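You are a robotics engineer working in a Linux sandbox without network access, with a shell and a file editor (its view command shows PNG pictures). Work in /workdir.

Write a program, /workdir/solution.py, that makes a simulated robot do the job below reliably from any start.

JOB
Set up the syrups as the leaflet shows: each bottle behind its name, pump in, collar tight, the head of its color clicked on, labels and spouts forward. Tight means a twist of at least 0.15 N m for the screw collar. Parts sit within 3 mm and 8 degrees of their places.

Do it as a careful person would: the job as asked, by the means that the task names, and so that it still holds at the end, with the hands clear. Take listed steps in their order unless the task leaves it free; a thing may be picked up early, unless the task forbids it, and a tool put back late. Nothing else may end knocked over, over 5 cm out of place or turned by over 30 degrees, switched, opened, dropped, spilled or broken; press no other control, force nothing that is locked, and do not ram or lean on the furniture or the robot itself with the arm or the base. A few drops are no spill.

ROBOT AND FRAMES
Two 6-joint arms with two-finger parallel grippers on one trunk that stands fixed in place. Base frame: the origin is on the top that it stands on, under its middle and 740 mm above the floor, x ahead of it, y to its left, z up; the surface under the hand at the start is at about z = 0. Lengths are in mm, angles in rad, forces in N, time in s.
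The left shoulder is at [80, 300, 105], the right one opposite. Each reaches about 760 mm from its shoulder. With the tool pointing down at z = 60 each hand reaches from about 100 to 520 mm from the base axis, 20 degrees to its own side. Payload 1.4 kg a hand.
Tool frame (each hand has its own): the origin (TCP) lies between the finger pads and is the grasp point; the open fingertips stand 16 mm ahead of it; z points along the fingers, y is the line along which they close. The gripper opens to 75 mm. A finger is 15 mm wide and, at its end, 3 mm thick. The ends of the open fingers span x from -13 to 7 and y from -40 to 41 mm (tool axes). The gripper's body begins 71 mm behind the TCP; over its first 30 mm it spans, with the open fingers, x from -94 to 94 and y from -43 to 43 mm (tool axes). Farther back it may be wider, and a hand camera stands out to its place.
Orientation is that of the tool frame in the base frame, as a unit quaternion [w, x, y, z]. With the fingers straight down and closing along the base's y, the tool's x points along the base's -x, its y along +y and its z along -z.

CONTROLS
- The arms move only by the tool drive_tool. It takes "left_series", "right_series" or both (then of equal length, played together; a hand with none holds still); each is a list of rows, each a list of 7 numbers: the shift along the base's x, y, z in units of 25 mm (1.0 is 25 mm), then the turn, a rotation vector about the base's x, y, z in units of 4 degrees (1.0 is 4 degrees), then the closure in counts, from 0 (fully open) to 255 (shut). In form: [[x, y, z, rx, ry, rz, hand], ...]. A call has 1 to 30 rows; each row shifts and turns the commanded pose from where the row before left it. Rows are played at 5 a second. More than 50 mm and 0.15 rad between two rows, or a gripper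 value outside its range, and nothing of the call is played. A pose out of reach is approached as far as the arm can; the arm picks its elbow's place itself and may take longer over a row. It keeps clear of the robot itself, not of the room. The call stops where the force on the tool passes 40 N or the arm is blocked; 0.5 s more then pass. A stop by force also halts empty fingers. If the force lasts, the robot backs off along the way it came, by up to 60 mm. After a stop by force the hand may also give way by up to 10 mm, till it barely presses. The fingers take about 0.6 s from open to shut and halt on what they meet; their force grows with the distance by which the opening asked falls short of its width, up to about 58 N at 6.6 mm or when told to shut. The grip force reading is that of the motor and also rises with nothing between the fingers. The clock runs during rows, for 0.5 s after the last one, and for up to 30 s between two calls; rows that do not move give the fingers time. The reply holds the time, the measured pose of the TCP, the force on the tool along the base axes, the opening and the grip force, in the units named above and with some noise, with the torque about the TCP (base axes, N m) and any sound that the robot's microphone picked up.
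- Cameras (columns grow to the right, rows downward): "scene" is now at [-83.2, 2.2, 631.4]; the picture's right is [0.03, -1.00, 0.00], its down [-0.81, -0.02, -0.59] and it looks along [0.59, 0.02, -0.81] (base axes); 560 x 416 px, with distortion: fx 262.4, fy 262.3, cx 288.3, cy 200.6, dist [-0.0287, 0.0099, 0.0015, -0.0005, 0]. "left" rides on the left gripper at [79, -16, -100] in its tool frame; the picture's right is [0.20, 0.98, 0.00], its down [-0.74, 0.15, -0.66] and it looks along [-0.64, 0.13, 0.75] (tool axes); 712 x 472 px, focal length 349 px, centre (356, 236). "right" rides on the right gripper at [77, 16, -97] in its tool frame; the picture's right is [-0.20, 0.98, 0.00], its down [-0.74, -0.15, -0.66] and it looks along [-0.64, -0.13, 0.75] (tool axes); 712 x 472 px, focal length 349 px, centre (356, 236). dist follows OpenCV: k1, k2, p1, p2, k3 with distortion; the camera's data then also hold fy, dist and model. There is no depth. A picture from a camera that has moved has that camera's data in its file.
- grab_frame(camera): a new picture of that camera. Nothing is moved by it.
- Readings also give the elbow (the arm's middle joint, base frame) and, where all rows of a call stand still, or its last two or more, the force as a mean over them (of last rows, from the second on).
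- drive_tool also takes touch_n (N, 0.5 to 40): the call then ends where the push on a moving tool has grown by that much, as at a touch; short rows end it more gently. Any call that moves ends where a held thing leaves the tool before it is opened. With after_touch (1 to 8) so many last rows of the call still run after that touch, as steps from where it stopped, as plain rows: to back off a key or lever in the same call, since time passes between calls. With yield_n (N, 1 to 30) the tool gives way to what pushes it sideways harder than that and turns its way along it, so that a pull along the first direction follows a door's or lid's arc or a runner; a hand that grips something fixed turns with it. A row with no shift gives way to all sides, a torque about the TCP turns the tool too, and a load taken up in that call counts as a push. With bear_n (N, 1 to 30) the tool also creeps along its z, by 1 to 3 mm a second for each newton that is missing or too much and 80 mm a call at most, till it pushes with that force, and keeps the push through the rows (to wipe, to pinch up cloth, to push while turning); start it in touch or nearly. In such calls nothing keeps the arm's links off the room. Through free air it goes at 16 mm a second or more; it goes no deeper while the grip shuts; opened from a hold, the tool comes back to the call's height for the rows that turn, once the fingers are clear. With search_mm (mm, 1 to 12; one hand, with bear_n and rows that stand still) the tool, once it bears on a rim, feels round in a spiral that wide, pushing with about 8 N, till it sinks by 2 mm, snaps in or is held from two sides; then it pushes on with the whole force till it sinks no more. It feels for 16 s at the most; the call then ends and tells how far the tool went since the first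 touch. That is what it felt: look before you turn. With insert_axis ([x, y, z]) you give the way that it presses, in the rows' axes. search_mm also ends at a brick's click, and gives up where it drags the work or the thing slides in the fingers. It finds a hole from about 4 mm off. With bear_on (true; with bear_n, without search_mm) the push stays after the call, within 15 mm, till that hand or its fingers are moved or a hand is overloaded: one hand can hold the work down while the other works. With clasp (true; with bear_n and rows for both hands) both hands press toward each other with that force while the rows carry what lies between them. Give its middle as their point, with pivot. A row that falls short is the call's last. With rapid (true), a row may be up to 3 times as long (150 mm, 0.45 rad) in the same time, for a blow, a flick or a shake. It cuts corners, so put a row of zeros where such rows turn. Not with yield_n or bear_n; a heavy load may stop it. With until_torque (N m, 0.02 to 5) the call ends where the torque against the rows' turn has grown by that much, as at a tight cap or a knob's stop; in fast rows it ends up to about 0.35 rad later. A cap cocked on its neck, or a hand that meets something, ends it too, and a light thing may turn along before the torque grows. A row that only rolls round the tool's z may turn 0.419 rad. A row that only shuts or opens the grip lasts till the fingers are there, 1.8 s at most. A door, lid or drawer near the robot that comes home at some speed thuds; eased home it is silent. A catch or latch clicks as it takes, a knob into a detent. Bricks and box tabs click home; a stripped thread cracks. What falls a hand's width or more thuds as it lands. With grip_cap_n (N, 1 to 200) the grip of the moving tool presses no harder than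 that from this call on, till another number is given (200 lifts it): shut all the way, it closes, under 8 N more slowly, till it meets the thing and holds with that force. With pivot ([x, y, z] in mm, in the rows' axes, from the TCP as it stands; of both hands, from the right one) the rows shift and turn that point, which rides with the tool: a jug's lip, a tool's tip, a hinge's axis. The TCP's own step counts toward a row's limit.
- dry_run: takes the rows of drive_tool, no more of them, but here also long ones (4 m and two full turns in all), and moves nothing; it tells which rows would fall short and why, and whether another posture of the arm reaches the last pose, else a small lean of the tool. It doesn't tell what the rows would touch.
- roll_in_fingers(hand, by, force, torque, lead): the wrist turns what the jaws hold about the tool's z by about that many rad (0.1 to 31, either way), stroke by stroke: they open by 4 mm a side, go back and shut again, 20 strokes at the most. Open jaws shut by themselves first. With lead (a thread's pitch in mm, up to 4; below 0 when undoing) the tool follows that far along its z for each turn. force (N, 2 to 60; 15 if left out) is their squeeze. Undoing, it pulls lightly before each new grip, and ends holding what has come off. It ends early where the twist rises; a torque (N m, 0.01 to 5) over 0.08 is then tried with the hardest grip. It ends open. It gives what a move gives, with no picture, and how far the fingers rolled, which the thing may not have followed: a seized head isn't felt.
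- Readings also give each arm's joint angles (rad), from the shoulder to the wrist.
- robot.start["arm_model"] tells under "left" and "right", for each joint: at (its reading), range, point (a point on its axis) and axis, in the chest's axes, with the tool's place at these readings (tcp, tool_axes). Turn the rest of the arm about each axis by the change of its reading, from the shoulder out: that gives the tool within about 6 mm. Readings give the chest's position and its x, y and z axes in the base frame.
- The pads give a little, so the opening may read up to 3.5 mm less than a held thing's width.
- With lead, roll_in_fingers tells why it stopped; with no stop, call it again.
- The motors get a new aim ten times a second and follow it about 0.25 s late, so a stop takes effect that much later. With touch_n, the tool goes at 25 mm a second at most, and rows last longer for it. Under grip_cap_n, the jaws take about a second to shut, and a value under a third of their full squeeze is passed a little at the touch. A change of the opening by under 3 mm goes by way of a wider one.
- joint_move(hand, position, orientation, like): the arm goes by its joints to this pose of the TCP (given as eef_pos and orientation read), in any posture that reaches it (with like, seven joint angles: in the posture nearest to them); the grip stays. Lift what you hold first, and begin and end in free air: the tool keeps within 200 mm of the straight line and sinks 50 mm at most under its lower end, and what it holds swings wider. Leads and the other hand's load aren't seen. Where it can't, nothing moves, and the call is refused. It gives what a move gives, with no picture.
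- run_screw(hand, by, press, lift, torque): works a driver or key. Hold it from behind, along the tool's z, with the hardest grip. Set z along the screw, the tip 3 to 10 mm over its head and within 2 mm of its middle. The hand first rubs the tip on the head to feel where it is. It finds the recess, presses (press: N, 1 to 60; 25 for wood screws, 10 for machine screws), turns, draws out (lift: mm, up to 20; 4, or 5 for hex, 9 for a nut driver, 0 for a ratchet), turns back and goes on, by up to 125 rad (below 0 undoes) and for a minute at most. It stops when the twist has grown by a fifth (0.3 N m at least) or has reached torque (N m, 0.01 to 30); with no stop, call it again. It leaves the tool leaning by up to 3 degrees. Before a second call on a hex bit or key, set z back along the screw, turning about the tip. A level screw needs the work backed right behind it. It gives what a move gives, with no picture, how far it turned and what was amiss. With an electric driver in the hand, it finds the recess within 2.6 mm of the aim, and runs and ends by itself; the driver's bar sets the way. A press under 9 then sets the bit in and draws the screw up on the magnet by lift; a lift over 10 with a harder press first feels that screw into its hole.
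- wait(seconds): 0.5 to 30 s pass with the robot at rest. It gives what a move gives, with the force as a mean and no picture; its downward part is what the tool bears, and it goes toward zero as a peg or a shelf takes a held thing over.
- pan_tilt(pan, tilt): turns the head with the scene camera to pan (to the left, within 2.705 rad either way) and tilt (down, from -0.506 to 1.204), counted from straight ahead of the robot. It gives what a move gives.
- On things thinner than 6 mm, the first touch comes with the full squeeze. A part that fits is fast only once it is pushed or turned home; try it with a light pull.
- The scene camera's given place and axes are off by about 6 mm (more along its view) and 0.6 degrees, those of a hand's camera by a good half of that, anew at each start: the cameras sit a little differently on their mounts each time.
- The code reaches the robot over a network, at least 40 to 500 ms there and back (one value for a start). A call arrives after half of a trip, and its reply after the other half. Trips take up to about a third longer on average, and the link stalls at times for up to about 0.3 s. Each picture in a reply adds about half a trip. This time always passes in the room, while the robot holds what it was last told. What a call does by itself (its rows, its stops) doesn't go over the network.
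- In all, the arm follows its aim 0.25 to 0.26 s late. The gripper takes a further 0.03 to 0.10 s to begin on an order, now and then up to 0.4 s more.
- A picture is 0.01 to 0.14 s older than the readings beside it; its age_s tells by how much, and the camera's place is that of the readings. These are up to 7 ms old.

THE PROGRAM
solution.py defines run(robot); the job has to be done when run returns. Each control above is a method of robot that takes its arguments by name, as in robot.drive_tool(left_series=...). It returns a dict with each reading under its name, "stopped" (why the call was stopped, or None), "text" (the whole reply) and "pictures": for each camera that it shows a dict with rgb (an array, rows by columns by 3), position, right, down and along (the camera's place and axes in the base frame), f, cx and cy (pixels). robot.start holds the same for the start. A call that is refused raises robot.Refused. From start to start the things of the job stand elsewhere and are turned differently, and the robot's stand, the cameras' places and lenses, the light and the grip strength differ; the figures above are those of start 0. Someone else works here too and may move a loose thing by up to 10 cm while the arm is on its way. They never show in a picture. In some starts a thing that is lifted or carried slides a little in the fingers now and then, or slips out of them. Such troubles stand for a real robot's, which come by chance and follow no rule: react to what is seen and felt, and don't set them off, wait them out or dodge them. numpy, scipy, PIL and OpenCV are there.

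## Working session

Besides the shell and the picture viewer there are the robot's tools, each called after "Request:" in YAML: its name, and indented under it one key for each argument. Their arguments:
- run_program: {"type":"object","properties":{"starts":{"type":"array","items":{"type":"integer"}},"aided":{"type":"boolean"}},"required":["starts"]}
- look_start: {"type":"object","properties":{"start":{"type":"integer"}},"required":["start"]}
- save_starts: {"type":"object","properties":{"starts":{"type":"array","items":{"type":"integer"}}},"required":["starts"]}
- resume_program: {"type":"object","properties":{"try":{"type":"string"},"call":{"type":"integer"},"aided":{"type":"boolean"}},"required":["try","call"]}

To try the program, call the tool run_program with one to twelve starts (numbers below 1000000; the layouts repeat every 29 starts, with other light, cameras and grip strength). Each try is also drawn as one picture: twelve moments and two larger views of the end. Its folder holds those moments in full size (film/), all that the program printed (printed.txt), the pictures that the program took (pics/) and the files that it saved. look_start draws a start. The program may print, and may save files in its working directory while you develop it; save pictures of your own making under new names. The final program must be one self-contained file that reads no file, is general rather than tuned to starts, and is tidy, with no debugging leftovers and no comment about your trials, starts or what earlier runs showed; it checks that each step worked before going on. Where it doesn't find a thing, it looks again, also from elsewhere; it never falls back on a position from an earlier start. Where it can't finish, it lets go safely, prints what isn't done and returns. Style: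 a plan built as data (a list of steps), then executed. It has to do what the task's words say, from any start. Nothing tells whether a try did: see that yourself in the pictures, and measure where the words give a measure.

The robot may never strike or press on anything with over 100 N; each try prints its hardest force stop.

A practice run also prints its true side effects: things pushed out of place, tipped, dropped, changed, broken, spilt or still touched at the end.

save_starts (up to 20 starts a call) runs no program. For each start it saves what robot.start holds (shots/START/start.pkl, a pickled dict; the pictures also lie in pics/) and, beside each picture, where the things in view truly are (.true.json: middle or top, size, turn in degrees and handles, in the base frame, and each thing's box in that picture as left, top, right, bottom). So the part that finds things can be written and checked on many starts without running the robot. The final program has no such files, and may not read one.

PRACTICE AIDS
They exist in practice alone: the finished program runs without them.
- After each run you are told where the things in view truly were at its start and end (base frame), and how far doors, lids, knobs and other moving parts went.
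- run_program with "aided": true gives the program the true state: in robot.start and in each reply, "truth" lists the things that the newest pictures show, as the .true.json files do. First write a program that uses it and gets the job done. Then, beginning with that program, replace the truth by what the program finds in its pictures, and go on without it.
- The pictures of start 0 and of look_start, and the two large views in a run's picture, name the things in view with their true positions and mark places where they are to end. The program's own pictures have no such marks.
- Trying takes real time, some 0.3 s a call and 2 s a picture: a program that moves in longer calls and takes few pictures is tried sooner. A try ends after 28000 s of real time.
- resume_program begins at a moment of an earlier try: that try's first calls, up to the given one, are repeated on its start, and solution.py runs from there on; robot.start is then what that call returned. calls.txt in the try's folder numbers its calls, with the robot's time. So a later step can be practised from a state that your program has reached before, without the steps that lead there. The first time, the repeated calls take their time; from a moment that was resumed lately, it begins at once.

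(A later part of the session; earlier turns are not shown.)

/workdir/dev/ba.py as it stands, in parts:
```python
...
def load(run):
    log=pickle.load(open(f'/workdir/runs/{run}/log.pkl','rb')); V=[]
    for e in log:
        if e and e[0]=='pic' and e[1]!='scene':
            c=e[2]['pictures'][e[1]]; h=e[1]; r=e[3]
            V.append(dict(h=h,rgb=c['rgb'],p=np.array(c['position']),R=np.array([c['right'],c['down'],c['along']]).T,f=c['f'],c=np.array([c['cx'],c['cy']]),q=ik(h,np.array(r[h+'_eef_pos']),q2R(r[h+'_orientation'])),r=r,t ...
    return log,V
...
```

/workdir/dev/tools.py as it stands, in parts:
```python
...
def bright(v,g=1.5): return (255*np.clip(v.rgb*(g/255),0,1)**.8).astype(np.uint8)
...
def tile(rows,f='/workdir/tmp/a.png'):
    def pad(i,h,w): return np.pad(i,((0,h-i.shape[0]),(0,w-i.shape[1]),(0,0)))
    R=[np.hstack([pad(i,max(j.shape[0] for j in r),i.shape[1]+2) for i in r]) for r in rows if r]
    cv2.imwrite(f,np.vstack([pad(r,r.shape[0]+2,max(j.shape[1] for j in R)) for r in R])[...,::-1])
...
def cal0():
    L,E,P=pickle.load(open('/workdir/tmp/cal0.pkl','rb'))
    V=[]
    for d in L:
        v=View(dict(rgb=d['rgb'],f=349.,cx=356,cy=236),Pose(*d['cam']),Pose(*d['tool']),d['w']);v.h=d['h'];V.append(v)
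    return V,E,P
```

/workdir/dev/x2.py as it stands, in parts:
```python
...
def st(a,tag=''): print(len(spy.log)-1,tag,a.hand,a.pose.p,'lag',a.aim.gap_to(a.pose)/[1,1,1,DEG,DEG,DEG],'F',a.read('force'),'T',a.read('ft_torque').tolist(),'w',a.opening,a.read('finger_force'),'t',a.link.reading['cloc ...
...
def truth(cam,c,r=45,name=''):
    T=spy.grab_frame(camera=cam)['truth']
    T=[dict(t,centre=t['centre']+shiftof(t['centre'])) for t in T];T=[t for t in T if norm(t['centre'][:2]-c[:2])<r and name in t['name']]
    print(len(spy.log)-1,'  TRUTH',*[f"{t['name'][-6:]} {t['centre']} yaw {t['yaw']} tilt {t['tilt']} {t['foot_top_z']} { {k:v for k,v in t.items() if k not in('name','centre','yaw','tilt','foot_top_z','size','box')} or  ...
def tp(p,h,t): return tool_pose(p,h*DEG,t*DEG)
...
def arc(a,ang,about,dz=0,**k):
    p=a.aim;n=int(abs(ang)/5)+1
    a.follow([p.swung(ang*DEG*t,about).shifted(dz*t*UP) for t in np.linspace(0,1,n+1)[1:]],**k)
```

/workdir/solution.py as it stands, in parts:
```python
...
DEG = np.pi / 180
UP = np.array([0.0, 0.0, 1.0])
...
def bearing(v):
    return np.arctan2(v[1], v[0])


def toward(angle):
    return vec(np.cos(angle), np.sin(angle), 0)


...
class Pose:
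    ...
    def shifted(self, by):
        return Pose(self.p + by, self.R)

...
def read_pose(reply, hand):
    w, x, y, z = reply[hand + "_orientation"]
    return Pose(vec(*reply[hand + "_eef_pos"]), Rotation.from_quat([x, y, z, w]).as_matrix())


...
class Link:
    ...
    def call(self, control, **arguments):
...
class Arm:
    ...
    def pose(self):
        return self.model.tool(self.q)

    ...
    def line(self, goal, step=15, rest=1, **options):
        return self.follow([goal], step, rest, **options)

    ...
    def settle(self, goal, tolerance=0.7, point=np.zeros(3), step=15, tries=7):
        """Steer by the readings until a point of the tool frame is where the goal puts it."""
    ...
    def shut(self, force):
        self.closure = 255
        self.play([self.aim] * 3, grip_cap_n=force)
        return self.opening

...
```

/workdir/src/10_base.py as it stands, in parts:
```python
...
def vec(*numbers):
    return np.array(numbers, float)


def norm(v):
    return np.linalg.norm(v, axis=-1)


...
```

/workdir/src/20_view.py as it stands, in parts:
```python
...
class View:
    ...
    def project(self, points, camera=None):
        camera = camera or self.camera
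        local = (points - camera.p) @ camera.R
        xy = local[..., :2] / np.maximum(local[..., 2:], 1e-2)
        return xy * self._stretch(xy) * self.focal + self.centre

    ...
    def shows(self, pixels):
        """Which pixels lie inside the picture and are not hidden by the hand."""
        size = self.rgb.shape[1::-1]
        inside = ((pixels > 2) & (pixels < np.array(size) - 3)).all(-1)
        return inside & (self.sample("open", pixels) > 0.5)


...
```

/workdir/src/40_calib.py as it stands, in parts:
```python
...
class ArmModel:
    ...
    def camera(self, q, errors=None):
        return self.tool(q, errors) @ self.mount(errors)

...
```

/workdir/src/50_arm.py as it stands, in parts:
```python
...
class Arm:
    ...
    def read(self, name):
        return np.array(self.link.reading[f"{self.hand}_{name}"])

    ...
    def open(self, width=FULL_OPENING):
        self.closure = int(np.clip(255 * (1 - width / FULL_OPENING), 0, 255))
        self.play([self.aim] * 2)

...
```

Request:
resume_program:
  try: "015_start0"
  call: 256
  aided: true

```text
start 0: the program ran to its end; ended at 461 s after 40 calls; force stops 0; side effects: none; picture: runs/016_start0/film.png
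truly, at the start (base frame, mm): lemon syrup bottle middle [402.0, 411.0, 78.0], turned -87.0 degrees; syrup pump middle [476.0, -253.0, 94.0], turned -61.0 degrees; raspberry syrup bottle middle [473.0, 334.0, 78.0], turned -112.0 degrees; syrup pump middle [501.0, -296.0, 94.0], turned -61.0 degrees; mint syrup bottle middle [447.0, 219.0, 78.0], turned -87.0 degrees; syrup pump middle [525.0, -340.0, 94.0], turned -61.0 degrees; lavender syrup bottle middle [332.0, 252.0, 78.0], turned 129.0 degrees; syrup pump middle [550.0, -383.0, 94.0], turned -61.0 degrees; screw collar middle [215.0, -112.0, 10.0], turned -125.0 degrees; pump head middle [160.0, 4.0, 12.0], turned -93.0 degrees; screw collar middle [429.0, -160.0, 10.0], turned -122.0 degrees; pump head middle [173.0, 114.0, 12.0], turned 135.0 degrees; screw collar middle [380.0, -304.0, 10.0], turned -56.0 degrees; pump head middle [205.0, -181.0, 12.0], turned 3.0 degrees; screw collar middle [313.0, -440.0, 10.0], turned -109.0 degrees; pump head middle [223.0, 26.0, 12.0], turned 6.0 degrees
truly, at the end (base frame, mm): lemon syrup bottle middle [402.0, 411.0, 78.0], turned -87.0 degrees; syrup pump middle [331.0, -30.0, 130.0], turned 70.0 degrees; raspberry syrup bottle middle [473.0, 334.0, 78.0], turned -112.0 degrees; syrup pump middle [501.0, -296.0, 94.0], turned -61.0 degrees; mint syrup bottle middle [447.0, 219.0, 78.0], turned -87.0 degrees; syrup pump middle [526.0, -340.0, 94.0], turned -61.0 degrees; lavender syrup bottle middle [332.0, -30.0, 94.0], turned -158.0 degrees; syrup pump middle [550.0, -383.0, 94.0], turned -61.0 degrees; screw collar middle [332.0, -30.0, 168.0], turned -81.0 degrees; pump head middle [318.0, -31.0, 216.0], turned -89.0 degrees; screw collar middle [429.0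, -160.0, 10.0], turned -122.0 degrees; pump head middle [173.0, 114.0, 12.0], turned 135.0 degrees; screw collar middle [380.0, -304.0, 10.0], turned -56.0 degrees; pump head middle [205.0, -181.0, 12.0], turned 3.0 degrees; pump head middle [223.0, 26.0, 12.0], turned 6.0 degrees; pump rack middle [324.0, 10.0, 22.0], turned -90.0 degrees
```

```bash
cd /workdir; d=$(ls -d runs/* | tail -1); echo $d; cut -c1-300 $d/out.txt; tail -1 $d/calls.txt
```

```text
runs/016_start0
[-0.8 -0.3  1.6]
9   TRUTH p pump [322.9 -23.1 130. ] yaw 81.0 tilt 0 [45.0, 215.0] ; bottle [323.9 -23.1  94. ] yaw -147.0 tilt 0 [16.0, 171.0] ; collar [323.9 -23.1 168. ] yaw -71.0 tilt 0 [158.0, 178.0] ; p head [309.9 -22.2 229. ] yaw -89.0 tilt 1 [216.0, 241.0] ;
10  right [326.4 -22.7 235.8] lag [-1.1 -1.6 -0.4 -0.5  0.4  0.4] F [4.4 5.4 5.4] T [-0.05, 0.04, -0.08] w 23.9 37.3 t 429.2
      dq [-0.1  0.1 -0.3  0.7 -0.2 -0.5]
11  right [326.4 -22.9 233.6] lag [-1.1 -1.8  0.4 -0.2  0.2  0.4] F [3.2 4.4 5.8] T [-0.09, 0.08, -0.03] w 23.9 37.4 t 430.4
      dq [-0.1 -0.2  0.   0.4 -0.3 -0.4]
12  right [326.5 -22.2 231.9] lag [-1.  -1.   1.6 -0.1 -0.   0.4] F [2.8 3.2 5.8] T [-0.07, 0.1, -0.06] w 23.9 37.5 t 431.6
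      dq [ 0.  -0.1 -0.3  0.4 -0.1 -0.4]
13  right [327.9 -21.4 230.5] lag [ 0.4 -0.2  3.2  0.2 -0.3  0.5] F [2.2 3.5 7.2] T [-0.08, 0.15, -0.06] w 23.9 37.6 t 432.8
      dq [-0.1 -0.1 -0.6  0.2 -0.2 -0.5]
14   TRUTH p pump [323.9 -22.1 130. ] yaw 81.0 tilt 1 [45.0, 215.0] ; bottle [324.9 -22.1  94. ] yaw -148.0 tilt 1 [16.0, 172.0] ; collar [324.9 -22.1 168. ] yaw -71.0 tilt 1 [158.0, 179.0] ; p head [310.9 -21.2 221. ] yaw -89.0 tilt 1 [209.0, 233.0] ;
15  right [329.1 -20.1 229.8] lag [ 1.6  1.2  5.5  0.8 -0.9  0.5] F [2.1 3.  9.4] T [-0.11, 0.12, -0.01] w 23.9 37.7 t 434.4
      dq [-0.1 -0.3 -0.5 -0.4 -0.1 -0.5]
16  right [330.9 -18.1 228. ] lag [ 3.4  3.1  6.8  1.5 -1.4  0.5] F [ 1.   2.1 11.1] T [-0.08, 0.2, -0.06] w 23.9 37.7 t 435.5
      dq [-0.2 -0.6 -0.2 -1.4 -0.3 -0.6]
17  right [330.6 -18.1 226.4] lag [ 3.2  3.2  8.2  1.6 -1.5  0.5] F [-0.5  1.6  9.3] T [-0.12, 0.17, -0.04] w 23.9 37.6 t 436.8
      dq [-0.1 -0.6 -0.5 -1.2 -0.2 -0.5]
18   TRUTH p pump [326.9 -20.1 131. ] yaw 81.0 tilt 2 [45.0, 216.0] ; bottle [325.9 -21.1  94. ] yaw -147.0 tilt 2 [16.0, 173.0] ; collar [327.8 -19.1 169. ] yaw -71.0 tilt 2 [158.0, 180.0] ; p head [314.8 -18.2 218. ] yaw -89.0 tilt 3 [205.0, 231.0] ;
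   # 19 ['heard: snap']
19  right [330.9 -17.4 224.1] lag [ 3.5  3.8  8.8  1.6 -1.6  0.5] F [ 0.8  1.2 11.9] T [-0.15, 0.2, 0.0] w 23.9 37.5 t 438.4
      dq [-0.  -0.5 -0.7 -1.2 -0.1 -0.5]
20  right [332.4 -16.8 223.4] lag [ 5.   4.5 11.2  2.  -2.2  0.5] F [-0.5  0.7 14.7] T [-0.14, 0.2, 0.02] w 23.9 37.2 t 439.5
      dq [-0.1 -0.8 -0.7 -1.7 -0.  -0.6]
21  right [333.5 -15.6 223. ] lag [ 6.1  5.7 13.8  2.5 -2.7  0.5] F [-2.  -1.3 15. ] T [-0.19, 0.25, 0.03] w 23.9 37.5 t 440.8
      dq [-0.  -0.9 -0.9 -2.   0.1 -0.6]
22  right [335.8 -13.3 222.7] lag [ 8.4  8.  16.5  3.1 -3.6  0.4] F [-1.1 -1.6 17. ] T [-0.25, 0.24, 0.04] w 23.9 37.4 t 442.0
      dq [ 0.1 -1.1 -0.9 -2.9  0.4 -0.5]
23  right [338.8  -9.5 222.6] lag [11.5 11.8 19.4  4.1 -4.4  0.5] F [-1.4 -1.  17.8] T [-0.25, 0.28, 0.03] w 23.9 37.1 t 443.1
      dq [ 0.  -1.  -1.1 -4.   0.2 -0.6]
24   TRUTH p pump [332.8 -15.1 132. ] yaw 83.0 tilt 7 [45.0, 218.0] ; bottle [329.8 -18.1  96. ] yaw -145.0 tilt 7 [15.0, 176.0] ; collar [336.8 -12.  169. ] yaw -68.0 tilt 7 [157.0, 182.0] ; p head [324.8  -9.1 215. ] yaw -89.0 tilt 6 [201.0, 230.0] ;
25  right [340.5  -7.1 222.3] lag [13.2 14.2 21.   4.8 -5.   0.5] F [-0.4 -1.2 16.8] T [-0.27, 0.25, 0.02] w 23.9 37.1 t 444.8
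      dq [ 0.1 -1.2 -0.9 -5.   0.3 -0.6]
26  right [342.9  -5.6 221.9] lag [15.6 15.7 22.7  5.2 -5.4  0.4] F [-0.5 -1.5 18.3] T [-0.2, 0.26, 0.02] w 23.9 37.4 t 445.9
      dq [-0.  -1.  -1.3 -5.3  0.3 -0.6]
27   TRUTH p pump [334.8 -13.1 132. ] yaw 83.0 tilt 9 [45.0, 219.0] ; bottle [330.8 -17.1  96. ] yaw -145.0 tilt 9 [15.0, 177.0] ; p head [328.8  -5.1 215. ] yaw -89.0 tilt 5 [201.0, 230.0] ;
28   TRUTH p pump [334.8 -13.1 132. ] yaw 83.0 tilt 9 [45.0, 219.0] ; bottle [330.8 -17.1  96. ] yaw -145.0 tilt 9 [15.0, 177.0] ; p head [328.8  -5.1 215. ] yaw -89.0 tilt 5 [201.0, 229.0] ;
29  right [327.6 -22.2 224.4] lag [ 1.7  0.5  2.4  0.4 -1.   0.5] F [-4.2 -4.5 -4.7] T [0.05, -0.15, -0.02] w 23.9 36.8 t 448.6
30  right [326.2 -22.9 224.3] lag [ 0.5 -0.9  2.3  0.3 -0.5 -0.1] F [3.7 3.6 6.6] T [-0.09, 0.06, -0.14] w 23.9 37.8 t 450.6
31   TRUTH p pump [322.9 -24.1 130. ] yaw 84.0 tilt 0 [45.0, 215.0] ; bottle [323.9 -24.1  94. ] yaw -145.0 tilt 0 [16.0, 171.0] ; collar [323.9 -24.1 168. ] yaw -68.0 tilt 0 [158.0, 178.0] ; p head [309.9 -27.2 216. ] yaw -75.0 tilt 3 [202.0, 229.0] ;
32  right [327.  -21.3 224.1] lag [ 1.2  1.4  2.2  0.8 -0.6  1.6] F [-3.5 -6.  -5.8] T [0.07, -0.09, 0.07] w 23.9 37.6 t 452.9
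33   TRUTH p pump [324.9 -23.1 130. ] yaw 71.0 tilt 0 [45.0, 215.0] ; bottle [324.9 -23.1  94. ] yaw -158.0 tilt 0 [16.0, 171.0] ; collar [324.9 -23.1 168. ] yaw -81.0 tilt 0 [158.0, 178.0] ; p head [310.9 -23.2 216. ] yaw -88.0 tilt 3 [202.0, 229.0] ;
34  right [324.8 -23.7 230.2] lag [-1.1 -0.9  0.3  0.   0.   1.3] F [-3.1 -5.1 -9.1] T [0.13, -0.12, 0.04] w 23.9 37.6 t 454.7
35   TRUTH p pump [321.9 -25.2 136. ] yaw 71.0 tilt 1 [50.0, 221.0] ; bottle [322.9 -24.1  99. ] yaw -158.0 tilt 1 [21.0, 177.0] ; collar [322.9 -25.1 174. ] yaw -81.0 tilt 1 [163.0, 184.0] ; p head [308.9 -26.2 221. ] yaw -88.0 tilt 4 [207.0, 235.0] ;
39   TRUTH p pump [322.9 -23.1 130. ] yaw 70.0 tilt 0 [45.0, 215.0] ; bottle [323.9 -23.1  94. ] yaw -158.0 tilt 0 [16.0, 171.0] ; collar [323.9 -23.1 168. ] yaw -81.0 tilt 0 [158.0, 178.0] ; p head [309.9 -24.2 216. ] yaw -89.0 tilt 3 [202.0, 229.0] ;
40   TRUTH p pump [322.9 -23.1 130. ] yaw 70.0 tilt 0 [45.0, 215.0] ; bottle [323.9 -23.1  94. ] yaw -158.0 tilt 0 [16.0, 171.0] ; collar [323.9 -23.1 168. ] yaw -81.0 tilt 0 [158.0, 178.0] ; p head [309.9 -24.2 216. ] yaw -89.0 tilt 3 [202.0, 229.0] ;
296 460.5 s grab_frame
```

```bash
cd /workdir; rm tmp/a.png; cat > tmp/t2.py <<'E'
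exec(open('/workdir/dev/tools.py').read())
S={}
for f in glob.glob('runs/0*/log.pkl'):
    for e in pickle.load(open(f,'rb')):
        if e:
            for d in e:
                if isinstance(d,dict):
                    for t in d.get('truth',[]):
                        if t['name'] in('leaflet','drying stand','pump rack'): S[f.split('_')[1][:7],t['name']]=t['centre'],t['size'],t['yaw']
for s in range(29):
    for f in glob.glob(f'shots/{s}/pics/*.true.json'):
        for t in json.load(open(f))['things']:
            if t['name'] in('leaflet','drying stand','pump rack'): S[s,t['name']]=t['centre'],t['size'],t['yaw']
for k in S: print(k,S[k])
V,E,P=cal0();c=vec(506,-310,110)
vs=[i for i,v in enumerate(V) if v.shows(v.project(c[None]))[0]];vs=sorted(vs,key=lambda i:norm(V[i].camera.p-c));print(vs)
tile([[bright(V[i])[::-1,::-1] for i in r] for r in (vs[0:3:2],vs[4:8:2])])
E
python3 tmp/t2.py
```

```text
('start0/', 'pump rack') ([325.0, 10.0, 22.0], [330.0, 94.0, 44.0], -90.0)
('start0/', 'drying stand') ([513.0, -318.0, 68.0], [220.0, 80.0, 135.0], -61.0)
('start0/', 'leaflet') ([594.0, 40.0, 133.0], [420.0, 193.0, 265.0], -90.0)
(3, 'drying stand') ([568.0, -398.0, 68.0], [220.0, 80.0, 135.0], -94.0)
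(10, 'drying stand') ([563.0, -366.0, 68.0], [220.0, 80.0, 135.0], -82.0)
(11, 'pump rack') ([275.0, -140.0, 22.0], [330.0, 94.0, 44.0], -90.0)
(26, 'drying stand') ([522.0, -391.0, 68.0], [220.0, 80.0, 135.0], -93.0)
[54, 55, 53, 56, 52, 57, 44, 50, 37, 22, 62, 36, 30, 65, 29, 6, 1, 63, 18, 19, 33, 39, 43, 73, 20, 11, 13, 27, 61, 51, 28, 76, 78, 81, 70, 77, 79, 80]
```

View /workdir/tmp/a.png

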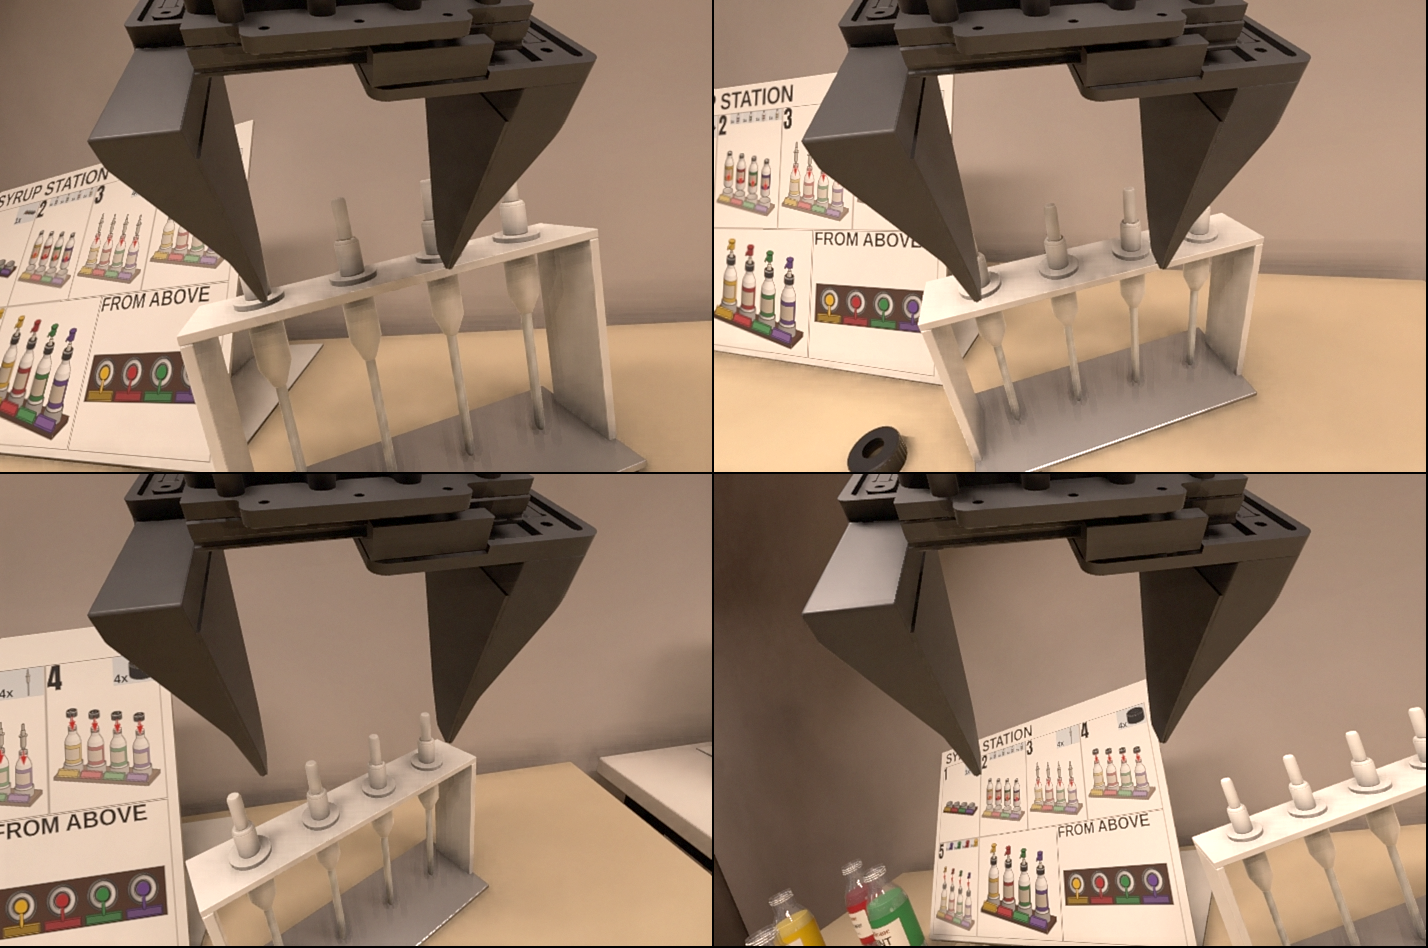

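```bash
cd /workdir; cat > dev/e6.py <<'E'
def main(L,R):
    b=vec(324.9,-23.1,118)
    arc(R,105,b);R.settle(tp((*b[:2],181),100,30),1)
    H=tp(b,-12,90);L.line(H.shifted(-50*toward(-12*DEG)+20*UP));L.open(62);L.settle(H,1);truth('left',b,15);L.shut(35);st(L);truth('right',b,15);truth('scene',b,15)
    R.shut(25);st(R,'shut')
    def both(): st(R);print('      L',L.pose.p,L.read('ft_torque').tolist(),'R head',round(bearing(R.pose.R[:,1])/DEG-90,1))
    try: arc(R,-70,b,until_torque=.12)
    except Failure as e: print(e)
    both();truth('left',b,15);R.link.call('wait',seconds=.5);both()
    R.open(48);both();truth('left',b,15)
    R.order=read_pose(R.link.reading,'right');R.settle(tp((*b[:2],181),100,30),1);R.shut(50);L.shut(55);both()
    for i in range(18):
        arc(R,-4,b);both()
        if i%3==2: truth('left',b,15)
    R.open(48);truth('left',b,15);truth('scene',b,15)
E
cat src/*.py dev/x2.py dev/e6.py > solution.py
```

```text
(no output)
```

Request:
resume_program:
  try: "013_start0"
  call: 164
  aided: true

```text
start 0: the program ran to its end; ended at 347 s after 52 calls; force stops 0; side effects: syr bottle3 is still touched; picture: runs/017_start0/film.png
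truly, at the start (base frame, mm): lemon syrup bottle middle [402.0, 411.0, 78.0], turned -87.0 degrees; syrup pump middle [476.0, -253.0, 94.0], turned -61.0 degrees; raspberry syrup bottle middle [473.0, 334.0, 78.0], turned -112.0 degrees; syrup pump middle [501.0, -296.0, 94.0], turned -61.0 degrees; mint syrup bottle middle [447.0, 219.0, 78.0], turned -87.0 degrees; syrup pump middle [525.0, -340.0, 94.0], turned -61.0 degrees; lavender syrup bottle middle [332.0, 252.0, 78.0], turned 129.0 degrees; syrup pump middle [550.0, -383.0, 94.0], turned -61.0 degrees; screw collar middle [215.0, -112.0, 10.0], turned -125.0 degrees; pump head middle [160.0, 4.0, 12.0], turned -93.0 degrees; screw collar middle [429.0, -160.0, 10.0], turned -122.0 degrees; pump head middle [173.0, 114.0, 12.0], turned 135.0 degrees; screw collar middle [380.0, -304.0, 10.0], turned -56.0 degrees; pump head middle [205.0, -181.0, 12.0], turned 3.0 degrees; screw collar middle [313.0, -440.0, 10.0], turned -109.0 degrees; pump head middle [223.0, 26.0, 12.0], turned 6.0 degrees
truly, at the end (base frame, mm): lemon syrup bottle middle [402.0, 411.0, 78.0], turned -87.0 degrees; syrup pump middle [332.0, -30.0, 130.0], turned -76.0 degrees; raspberry syrup bottle middle [473.0, 334.0, 78.0], turned -112.0 degrees; syrup pump middle [501.0, -296.0, 94.0], turned -61.0 degrees; mint syrup bottle middle [447.0, 219.0, 78.0], turned -87.0 degrees; syrup pump middle [526.0, -340.0, 94.0], turned -61.0 degrees; lavender syrup bottle middle [332.0, -31.0, 94.0], turned 55.0 degrees; syrup pump middle [550.0, -383.0, 94.0], turned -61.0 degrees; screw collar middle [331.0, -31.0, 168.0], turned 130.0 degrees; pump head middle [160.0, 4.0, 12.0], turned -93.0 degrees; screw collar middle [429.0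, -160.0, 10.0], turned -122.0 degrees; pump head middle [173.0, 114.0, 12.0], turned 135.0 degrees; screw collar middle [380.0, -304.0, 10.0], turned -56.0 degrees; pump head middle [205.0, -181.0, 12.0], turned 3.0 degrees; screw collar middle [313.0, -440.0, 10.0], turned -109.0 degrees; pump rack middle [325.0, 10.0, 22.0], turned -90.0 degrees
```

```bash
cd /workdir; d=$(ls -d runs/* | tail -1); echo $d; sed 's/TRUTH p pump[^;]*;//' $d/out.txt | cut -c1-330 ; tail -1 $d/calls.txt
```

```text
runs/017_start0
10    bottle [324.9 -23.1  94. ] yaw 55.0 tilt 0 [16.0, 171.0] ; collar [324.9 -23.1 168. ] yaw 176.0 tilt 0 [158.0, 178.0] ;
11  left [324.6 -23.6 119.3] lag [ 0.4  0.8 -2.3  0.3  0.  -0.2] F [-0.3 -1.3  0.6] T [-0.11, -0.07, 0.05] w 51.4 32.4 t 298.1
12    bottle [324.9 -23.1  94. ] yaw 55.0 tilt 0 [16.0, 171.0] ; collar [324.9 -23.1 168. ] yaw 176.0 tilt 0 [158.0, 178.0] ;
13    bottle [324.9 -23.1  94. ] yaw 55.0 tilt 0 [16.0, 171.0] ; collar [324.9 -23.1 168. ] yaw 176.0 tilt 0 [158.0, 178.0] ;
14 shut right [324.1 -22.8 181.4] lag [-0.9  2.5  1.   0.1  0.5 -0.2] F [3.8 2.4 4.2] T [0.01, 0.12, 0.01] w 34.2 22.1 t 301.2
   # 15 ['stopped in row 7 (right hand): the torque grew by the amount asked; the commanded pose is now the measured one']
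the right arm was stopped: stopped in row 7 (right hand): the torque grew by the amount asked; the commanded pose is now the measured one
15  right [324.7 -22.7 181.2] lag [0. 0. 0. 0. 0. 0.] F [-4.3 -1.9 -5. ] T [0.06, 0.07, -0.27] w 34.2 22.7 t 303.9
      L [324.7 -23.  118.8] [0.0, -0.14, 0.18] R head 73.8
16    bottle [324.9 -22.1  94. ] yaw 55.0 tilt 0 [16.0, 171.0] ; collar [324.9 -22.1 168. ] yaw 150.0 tilt 0 [158.0, 178.0] ;
17  right [324.3 -22.5 181.2] lag [-0.4  0.2  0.1  0.1 -0.1  1. ] F [-4.2 -2.7 -6.1] T [0.03, 0.11, -0.16] w 34.2 22.6 t 305.6
      L [324.7 -23.  118.8] [0.13, -0.06, 0.14] R head 74.7
18  right [324.3 -22.3 181.5] lag [-0.4  0.4  0.4  0.2 -0.3  2. ] F [-0.4  0.4 -1.6] T [0.01, -0.07, -0.09] w 48.3 0.0 t 307.0
      L [324.7 -23.  118.8] [0.03, 0.08, 0.04] R head 75.8
19    bottle [324.9 -22.1  94. ] yaw 55.0 tilt 0 [16.0, 171.0] ; collar [324.9 -22.1 168. ] yaw 150.0 tilt 0 [158.0, 178.0] ;
25  right [325.1 -22.6 181.4] lag [ 0.4 -0.1  0.2 -0.6 -0.1  0. ] F [-6.1 -2.1  0. ] T [0.02, -0.14, -0.05] w 34.1 45.4 t 316.5
      L [324.7 -23.1 118.7] [-0.01, 0.07, 0.02] R head -260.2
26  right [323.2 -22.5 181.3] lag [-1.6 -0.   0.2 -0.1 -0.4  2.4] F [5.  1.9 6.9] T [-0.17, -0.06, 0.31] w 34.1 45.7 t 317.9
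      L [324.7 -23.4 118.8] [0.04, 0.29, -0.27] R head -261.8
27  right [322.6 -23.2 181.3] lag [-2.2 -0.7  0.1  0.1 -0.4  2.9] F [5.9 0.4 7.6] T [-0.25, 0.27, 0.52] w 34.1 45.3 t 319.3
      L [324.5 -23.7 119. ] [0.1, -0.12, -0.38] R head -265.3
28  right [322.5 -23.3 181.2] lag [-2.4 -0.7  0.1 -0.1 -0.5  3.5] F [ 1.  -3.7  2.5] T [0.01, 0.3, 0.7] w 34.2 45.7 t 320.7
      L [324.5 -23.8 119. ] [-0.07, -0.12, -0.68] R head -268.7
29    bottle [324.9 -23.1  94. ] yaw 55.0 tilt 1 [16.0, 172.0] ; collar [323.9 -24.1 168. ] yaw 142.0 tilt 1 [158.0, 178.0] ;
30  right [322.5 -23.4 181.5] lag [-2.4 -0.9  0.4 -0.2 -0.7  4.4] F [5.7 0.9 4.9] T [0.01, 0.17, 0.79] w 34.2 45.8 t 322.5
      L [324.3 -23.9 119.1] [0.04, -0.05, -0.68] R head 88.2
31  right [322.2 -24.4 181.3] lag [-2.7 -1.8  0.2 -0.2 -0.9  5. ] F [ 5.9 -0.5  7. ] T [-0.17, 0.29, 0.92] w 34.2 46.5 t 324.1
      L [324.1 -24.2 119.2] [0.08, -0.06, -0.84] R head 84.8
32  right [322.3 -24.2 181.4] lag [-2.6 -1.6  0.3 -0.6 -0.9  5.3] F [ 5.1 -0.2  5.7] T [-0.13, 0.14, 0.98] w 34.6 47.0 t 325.5
      L [324.  -24.6 119.2] [0.08, 0.03, -0.93] R head 81.1
33    bottle [323.9 -24.1  94. ] yaw 54.0 tilt 1 [16.0, 172.0] ; collar [322.9 -25.1 168. ] yaw 134.0 tilt 1 [158.0, 179.0] ;
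34  right [322.8 -23.3 181.6] lag [-2.2 -0.7  0.5 -0.8 -0.8  5.2] F [5.4 0.7 6.4] T [-0.08, 0.05, 0.92] w 34.6 47.6 t 327.3
      L [324.  -24.7 119.2] [0.04, 0.07, -0.77] R head 77.1
35  right [323.7 -23.2 181.5] lag [-1.2 -0.6  0.4 -0.  -0.8  5.6] F [4.1 0.8 6.3] T [-0.15, 0.05, 0.95] w 34.6 48.0 t 328.6
      L [324.  -24.8 119.2] [0.07, 0.08, -0.82] R head 73.4
36  right [323.7 -23.3 181.6] lag [-1.2 -0.7  0.5 -0.7 -1.2  5.9] F [3.8 0.2 6.4] T [-0.04, -0.02, 0.97] w 34.6 47.8 t 330.0
      L [323.9 -24.8 119.2] [0.04, 0.1, -0.85] R head 69.7
37    bottle [323.9 -24.1  94. ] yaw 54.0 tilt 1 [16.0, 172.0] ; collar [322.9 -25.1 168. ] yaw 133.0 tilt 1 [158.0, 179.0] ;
38  right [324.4 -21.9 181.9] lag [-0.6  0.7  0.8  0.1 -0.6  4. ] F [5.4 1.3 6.3] T [-0.05, 0.16, 0.64] w 33.8 44.3 t 331.8
      L [323.9 -24.9 119.1] [0.02, -0.03, -0.56] R head 63.9
39  right [325.2 -21.1 181.8] lag [ 0.2  1.6  0.7 -0.  -0.7  4.1] F [4.1 0.7 4.8] T [0.0, 0.15, 0.66] w 33.6 42.5 t 333.3
      L [323.9 -24.9 119.2] [0.05, -0.09, -0.62] R head 59.9
40  right [325.6 -20.2 182. ] lag [ 0.5  2.5  0.9 -0.  -0.9  4.4] F [5.6 2.8 5.2] T [-0.06, 0.14, 0.72] w 33.6 42.6 t 334.7
      L [323.9 -24.9 119.1] [0.01, -0.08, -0.58] R head 56.2
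41    bottle [323.9 -24.1  94. ] yaw 54.0 tilt 1 [16.0, 172.0] ; collar [322.9 -25.1 168. ] yaw 131.0 tilt 1 [158.0, 179.0] ;
42  right [326.  -20.2 182.2] lag [ 1.   2.6  1.1 -0.2 -1.1  4.3] F [5.5 2.4 5.3] T [0.0, 0.0, 0.68] w 33.7 41.7 t 336.4
      L [323.9 -24.8 119.2] [0.03, -0.02, -0.58] R head 52.1
43  right [326.  -20.9 181.9] lag [ 1.   1.9  0.8 -0.2 -0.9  5.5] F [ 1.3 -1.5  1.1] T [0.0, -0.04, 0.95] w 33.3 42.1 t 337.8
      L [323.9 -24.9 119.2] [0.09, 0.0, -0.76] R head 49.3
44  right [325.5 -21.3 182.2] lag [ 0.4  1.5  1.1 -0.8 -1.   6.1] F [-1.9 -6.2 -5.6] T [0.16, 0.01, 1.04] w 33.3 42.0 t 339.2
      L [323.8 -25.  119.1] [0.12, -0.08, -0.91] R head 45.9
45    bottle [323.9 -25.1  94. ] yaw 54.0 tilt 1 [16.0, 172.0] ; collar [322.9 -26.1 168. ] yaw 130.0 tilt 1 [158.0, 179.0] ;
46  right [327.2 -20.4 182.7] lag [ 2.1  2.4  1.6  0.3 -0.9  2.9] F [6.  2.5 5.4] T [-0.05, 0.1, 0.45] w 32.1 42.5 t 341.4
      L [323.8 -24.8 119.2] [0.06, -0.03, -0.41] R head 38.7
47  right [328.1 -20.1 182.8] lag [ 3.1  2.7  1.8  0.5 -1.   3.6] F [-0.7 -4.2 -4.6] T [0.18, -0.03, 0.58] w 31.8 40.2 t 342.9
      L [323.7 -24.7 119.3] [0.09, -0.12, -0.47] R head 35.4
48  right [328.8 -20.  182.8] lag [ 3.7  2.9  1.8  0.3 -1.4  3.8] F [-0.7 -5.3 -0.8] T [0.1, -0.12, 0.65] w 31.4 39.0 t 344.2
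      L [323.6 -24.8 119.3] [0.08, -0.09, -0.52] R head 31.6
49    bottle [323.9 -25.1  94. ] yaw 54.0 tilt 2 [16.0, 173.0] ; collar [321.9 -25.2 169. ] yaw 130.0 tilt 2 [158.0, 179.0] ;
   # 50 ["right hand out of reach, approached as far as the arm can: row 1 (row 1: the arm can't take that pose from this posture; short by 0.0 mm and 0.07 rad)"]
51    bottle [323.9 -24.1  94. ] yaw 55.0 tilt 1 [16.0, 172.0] ; collar [322.9 -24.1 168. ] yaw 130.0 tilt 1 [158.0, 179.0] ;
52    bottle [323.9 -24.1  94. ] yaw 55.0 tilt 1 [16.0, 172.0] ; collar [322.9 -24.1 168. ] yaw 130.0 tilt 1 [158.0, 179.0] ;
216 346.9 s grab_frame
```

```bash
cd /workdir; ls; wc -l src/*.py dev/*.py; cat src/10_base.py
```

```text
dev
pics
runs
shots
solution.py
src
start0
tmp
  181 src/10_base.py
  229 src/20_view.py
   70 src/30_shapes.py
  226 src/40_calib.py
  119 src/50_arm.py
   85 dev/ba.py
   28 dev/cal0.py
   15 dev/e1.py
   48 dev/e2.py
   25 dev/e3.py
   28 dev/e4.py
   29 dev/e5.py
   15 dev/e6.py
   38 dev/fitm.py
   36 dev/fitm2.py
   37 dev/kin.py
   10 dev/pv.py
   39 dev/tools.py
   46 dev/x0.py
   28 dev/x1.py
   31 dev/x2.py
 1363 total
import itertools
from dataclasses import dataclass, field

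import cv2
import numpy as np
from scipy.spatial.transform import Rotation

DEG = np.pi / 180
UP = np.array([0.0, 0.0, 1.0])


class Failure(Exception):
    """A step could not be done as planned."""


# ---------------------------------------------------------------- geometry

def rot_x(a):
    c, s = np.cos(a), np.sin(a)
    return np.array([[1, 0, 0], [0, c, -s], [0, s, c]])


def rot_y(a):
    c, s = np.cos(a), np.sin(a)
    return np.array([[c, 0, s], [0, 1, 0], [-s, 0, c]])


def rot_z(a):
    c, s = np.cos(a), np.sin(a)
    return np.array([[c, -s, 0], [s, c, 0], [0, 0, 1]])


def turn_matrix(vector):
    return cv2.Rodrigues(np.asarray(vector, float))[0]


def turn_vector(matrix):
    return Rotation.from_matrix(matrix).as_rotvec()


def vec(*numbers):
    return np.array(numbers, float)


def norm(v):
    return np.linalg.norm(v, axis=-1)


def unit(v):
    return v / np.maximum(np.linalg.norm(v, axis=-1, keepdims=True), 1e-9)


def wrap(angle):
    return (angle + np.pi) % (2 * np.pi) - np.pi


def bearing(v):
    return np.arctan2(v[1], v[0])


def toward(angle):
    return vec(np.cos(angle), np.sin(angle), 0)


def ramp(x, zero, one):
    return np.clip((x - zero) / (one - zero), 0, 1)


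@dataclass(frozen=True)
class Pose:
    """A rigid placement: origin p and axes R (as columns)."""
    p: np.ndarray
    R: np.ndarray = field(default_factory=lambda: np.eye(3))

    def __matmul__(self, other):
        return Pose(self.p + self.R @ other.p, self.R @ other.R)

    def __call__(self, points):
        return np.asarray(points, float) @ self.R.T + self.p

    def inverse(self):
        return Pose(-self.R.T @ self.p, self.R.T)

    def shifted(self, by):
        return Pose(self.p + by, self.R)

    def nudged(self, x):
        """Shifted by x[:3] and turned about its own origin by x[3:], in the outer axes."""
        return Pose(self.p + x[:3], turn_matrix(x[3:6]) @ self.R)

    def swung(self, angle, about):
        """Turned about the upright line through a point."""
        return Pose(about + rot_z(angle) @ (self.p - about), rot_z(angle) @ self.R)

    def gap_to(self, other):
        return np.concatenate([other.p - self.p, turn_vector(other.R @ self.R.T)])

    @property
    def yaw(self):
        return bearing(self.R[:, 0])

    @property
    def lean(self):
        return np.arccos(np.clip(self.R[2, 2], -1, 1))


def standing(x, y, z=0.0, yaw=0.0):
    return Pose(vec(x, y, z), rot_z(yaw))


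def tool_pose(point, heading, tilt):
    """The fingers lean by tilt from straight down toward heading and close on a level line."""
    return Pose(np.asarray(point, float), rot_z(heading) @ rot_y(np.pi - tilt))


# -------------------------------------------------------------- kinematics

UPPER_ARM, FOREARM, FOREARM_RISE, WRIST = 264.0, 245.0, 60.0, 74.0
SHOULDER_REACH = 20.0
TCP_FROM_WRIST = vec(44.0, 0, 166.3)
JOINT_LOW = vec(-2.58, -1.536, 0.035, -1.536, -1.536, -2.059)
JOINT_HIGH = vec(2.58, 2.059, 3.054, 1.536, 1.536, 2.059)
LINK_MASSES = (1.47, 0.98, 0.47, 0.4, 0.7)
SAG_PER_NM = vec(0, 0.03, 0.09, 0.22, 0.45, 0.2) * DEG
JOINT_PLAY = vec(0, 0, 0, 0.05, 0.1, 0) * DEG


def chain(base, q):
    """The tool's pose, a point on each joint's axis, and these axes."""
    a = rot_z(q[0])
    b = a @ rot_y(q[1])
    c = b @ rot_y(q[2])
    d = c @ rot_y(q[3])
    e = d @ rot_x(q[4]) @ rot_z(q[5])
    shoulder = base + SHOULDER_REACH * a[:, 0]
    elbow = shoulder + UPPER_ARM * b[:, 2]
    wrist = elbow + FOREARM * c[:, 2] - FOREARM_RISE * c[:, 0]
    hand = wrist + WRIST * d[:, 2]
    points = np.array([base, shoulder, elbow, wrist, hand, hand])
    axes = np.array([UP, a[:, 1], a[:, 1], a[:, 1], d[:, 0], e[:, 2]])
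    return Pose(hand + e @ TCP_FROM_WRIST, e), points, axes


def solve_joints(base, pose):
    """The joint angles, elbow up, that give a tool pose; None beyond the arm's length."""
    hand = pose.p - pose.R @ TCP_FROM_WRIST - base
    swing = bearing(hand)
    m = rot_z(-swing) @ pose.R
    pitch = (np.arctan2(m[0, 2], m[2, 2]) + 0.5) % (2 * np.pi) - 0.5
    out = np.hypot(hand[0], hand[1]) - SHOULDER_REACH - WRIST * np.sin(pitch)
    high = hand[2] - WRIST * np.cos(pitch)
    fore = np.hypot(FOREARM, FOREARM_RISE)
    cosine = (out ** 2 + high ** 2 - UPPER_ARM ** 2 - fore ** 2) / (2 * UPPER_ARM * fore)
    if abs(cosine) > 0.999:
        return None
    bend = np.arccos(cosine)
    shoulder = np.arctan2(out, high) - np.arctan2(fore * np.sin(bend), UPPER_ARM + fore * cosine)
    elbow = bend + np.arctan2(FOREARM_RISE, FOREARM)
    return vec(swing, shoulder, elbow, pitch - shoulder - elbow,
               -np.arcsin(np.clip(m[1, 2], -1, 1)), np.arctan2(m[1, 0], m[1, 1]))


def sag(base, q, load):
    """How far each joint gives under the arm's weight and a load (kg) in the fingers."""
    tool, points, axes = chain(base, q)
    centres = np.vstack([(points[1:4] + points[2:5]) / 2, points[4],
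                         points[4] + tool.R @ vec(15, 0, 75), tool.p])
    weights = 9.81e-3 * vec(*LINK_MASSES, load)
    borne = np.triu(np.ones((6, 6)), -1) * weights
    lever = borne @ centres - borne.sum(1)[:, None] * points
    torque = lever[:, 0] * axes[:, 1] - lever[:, 1] * axes[:, 0]
    return SAG_PER_NM * torque + JOINT_PLAY * np.tanh(torque / 0.1)


def joint_room(q):
    """The angle left to the nearest end of a joint's range, the stretched elbow counted as one."""
    if q is None:
        return -1.0
    return min((q - JOINT_LOW).min(), (JOINT_HIGH - q).min(), 0.5 * (q[2] - 0.36))
```

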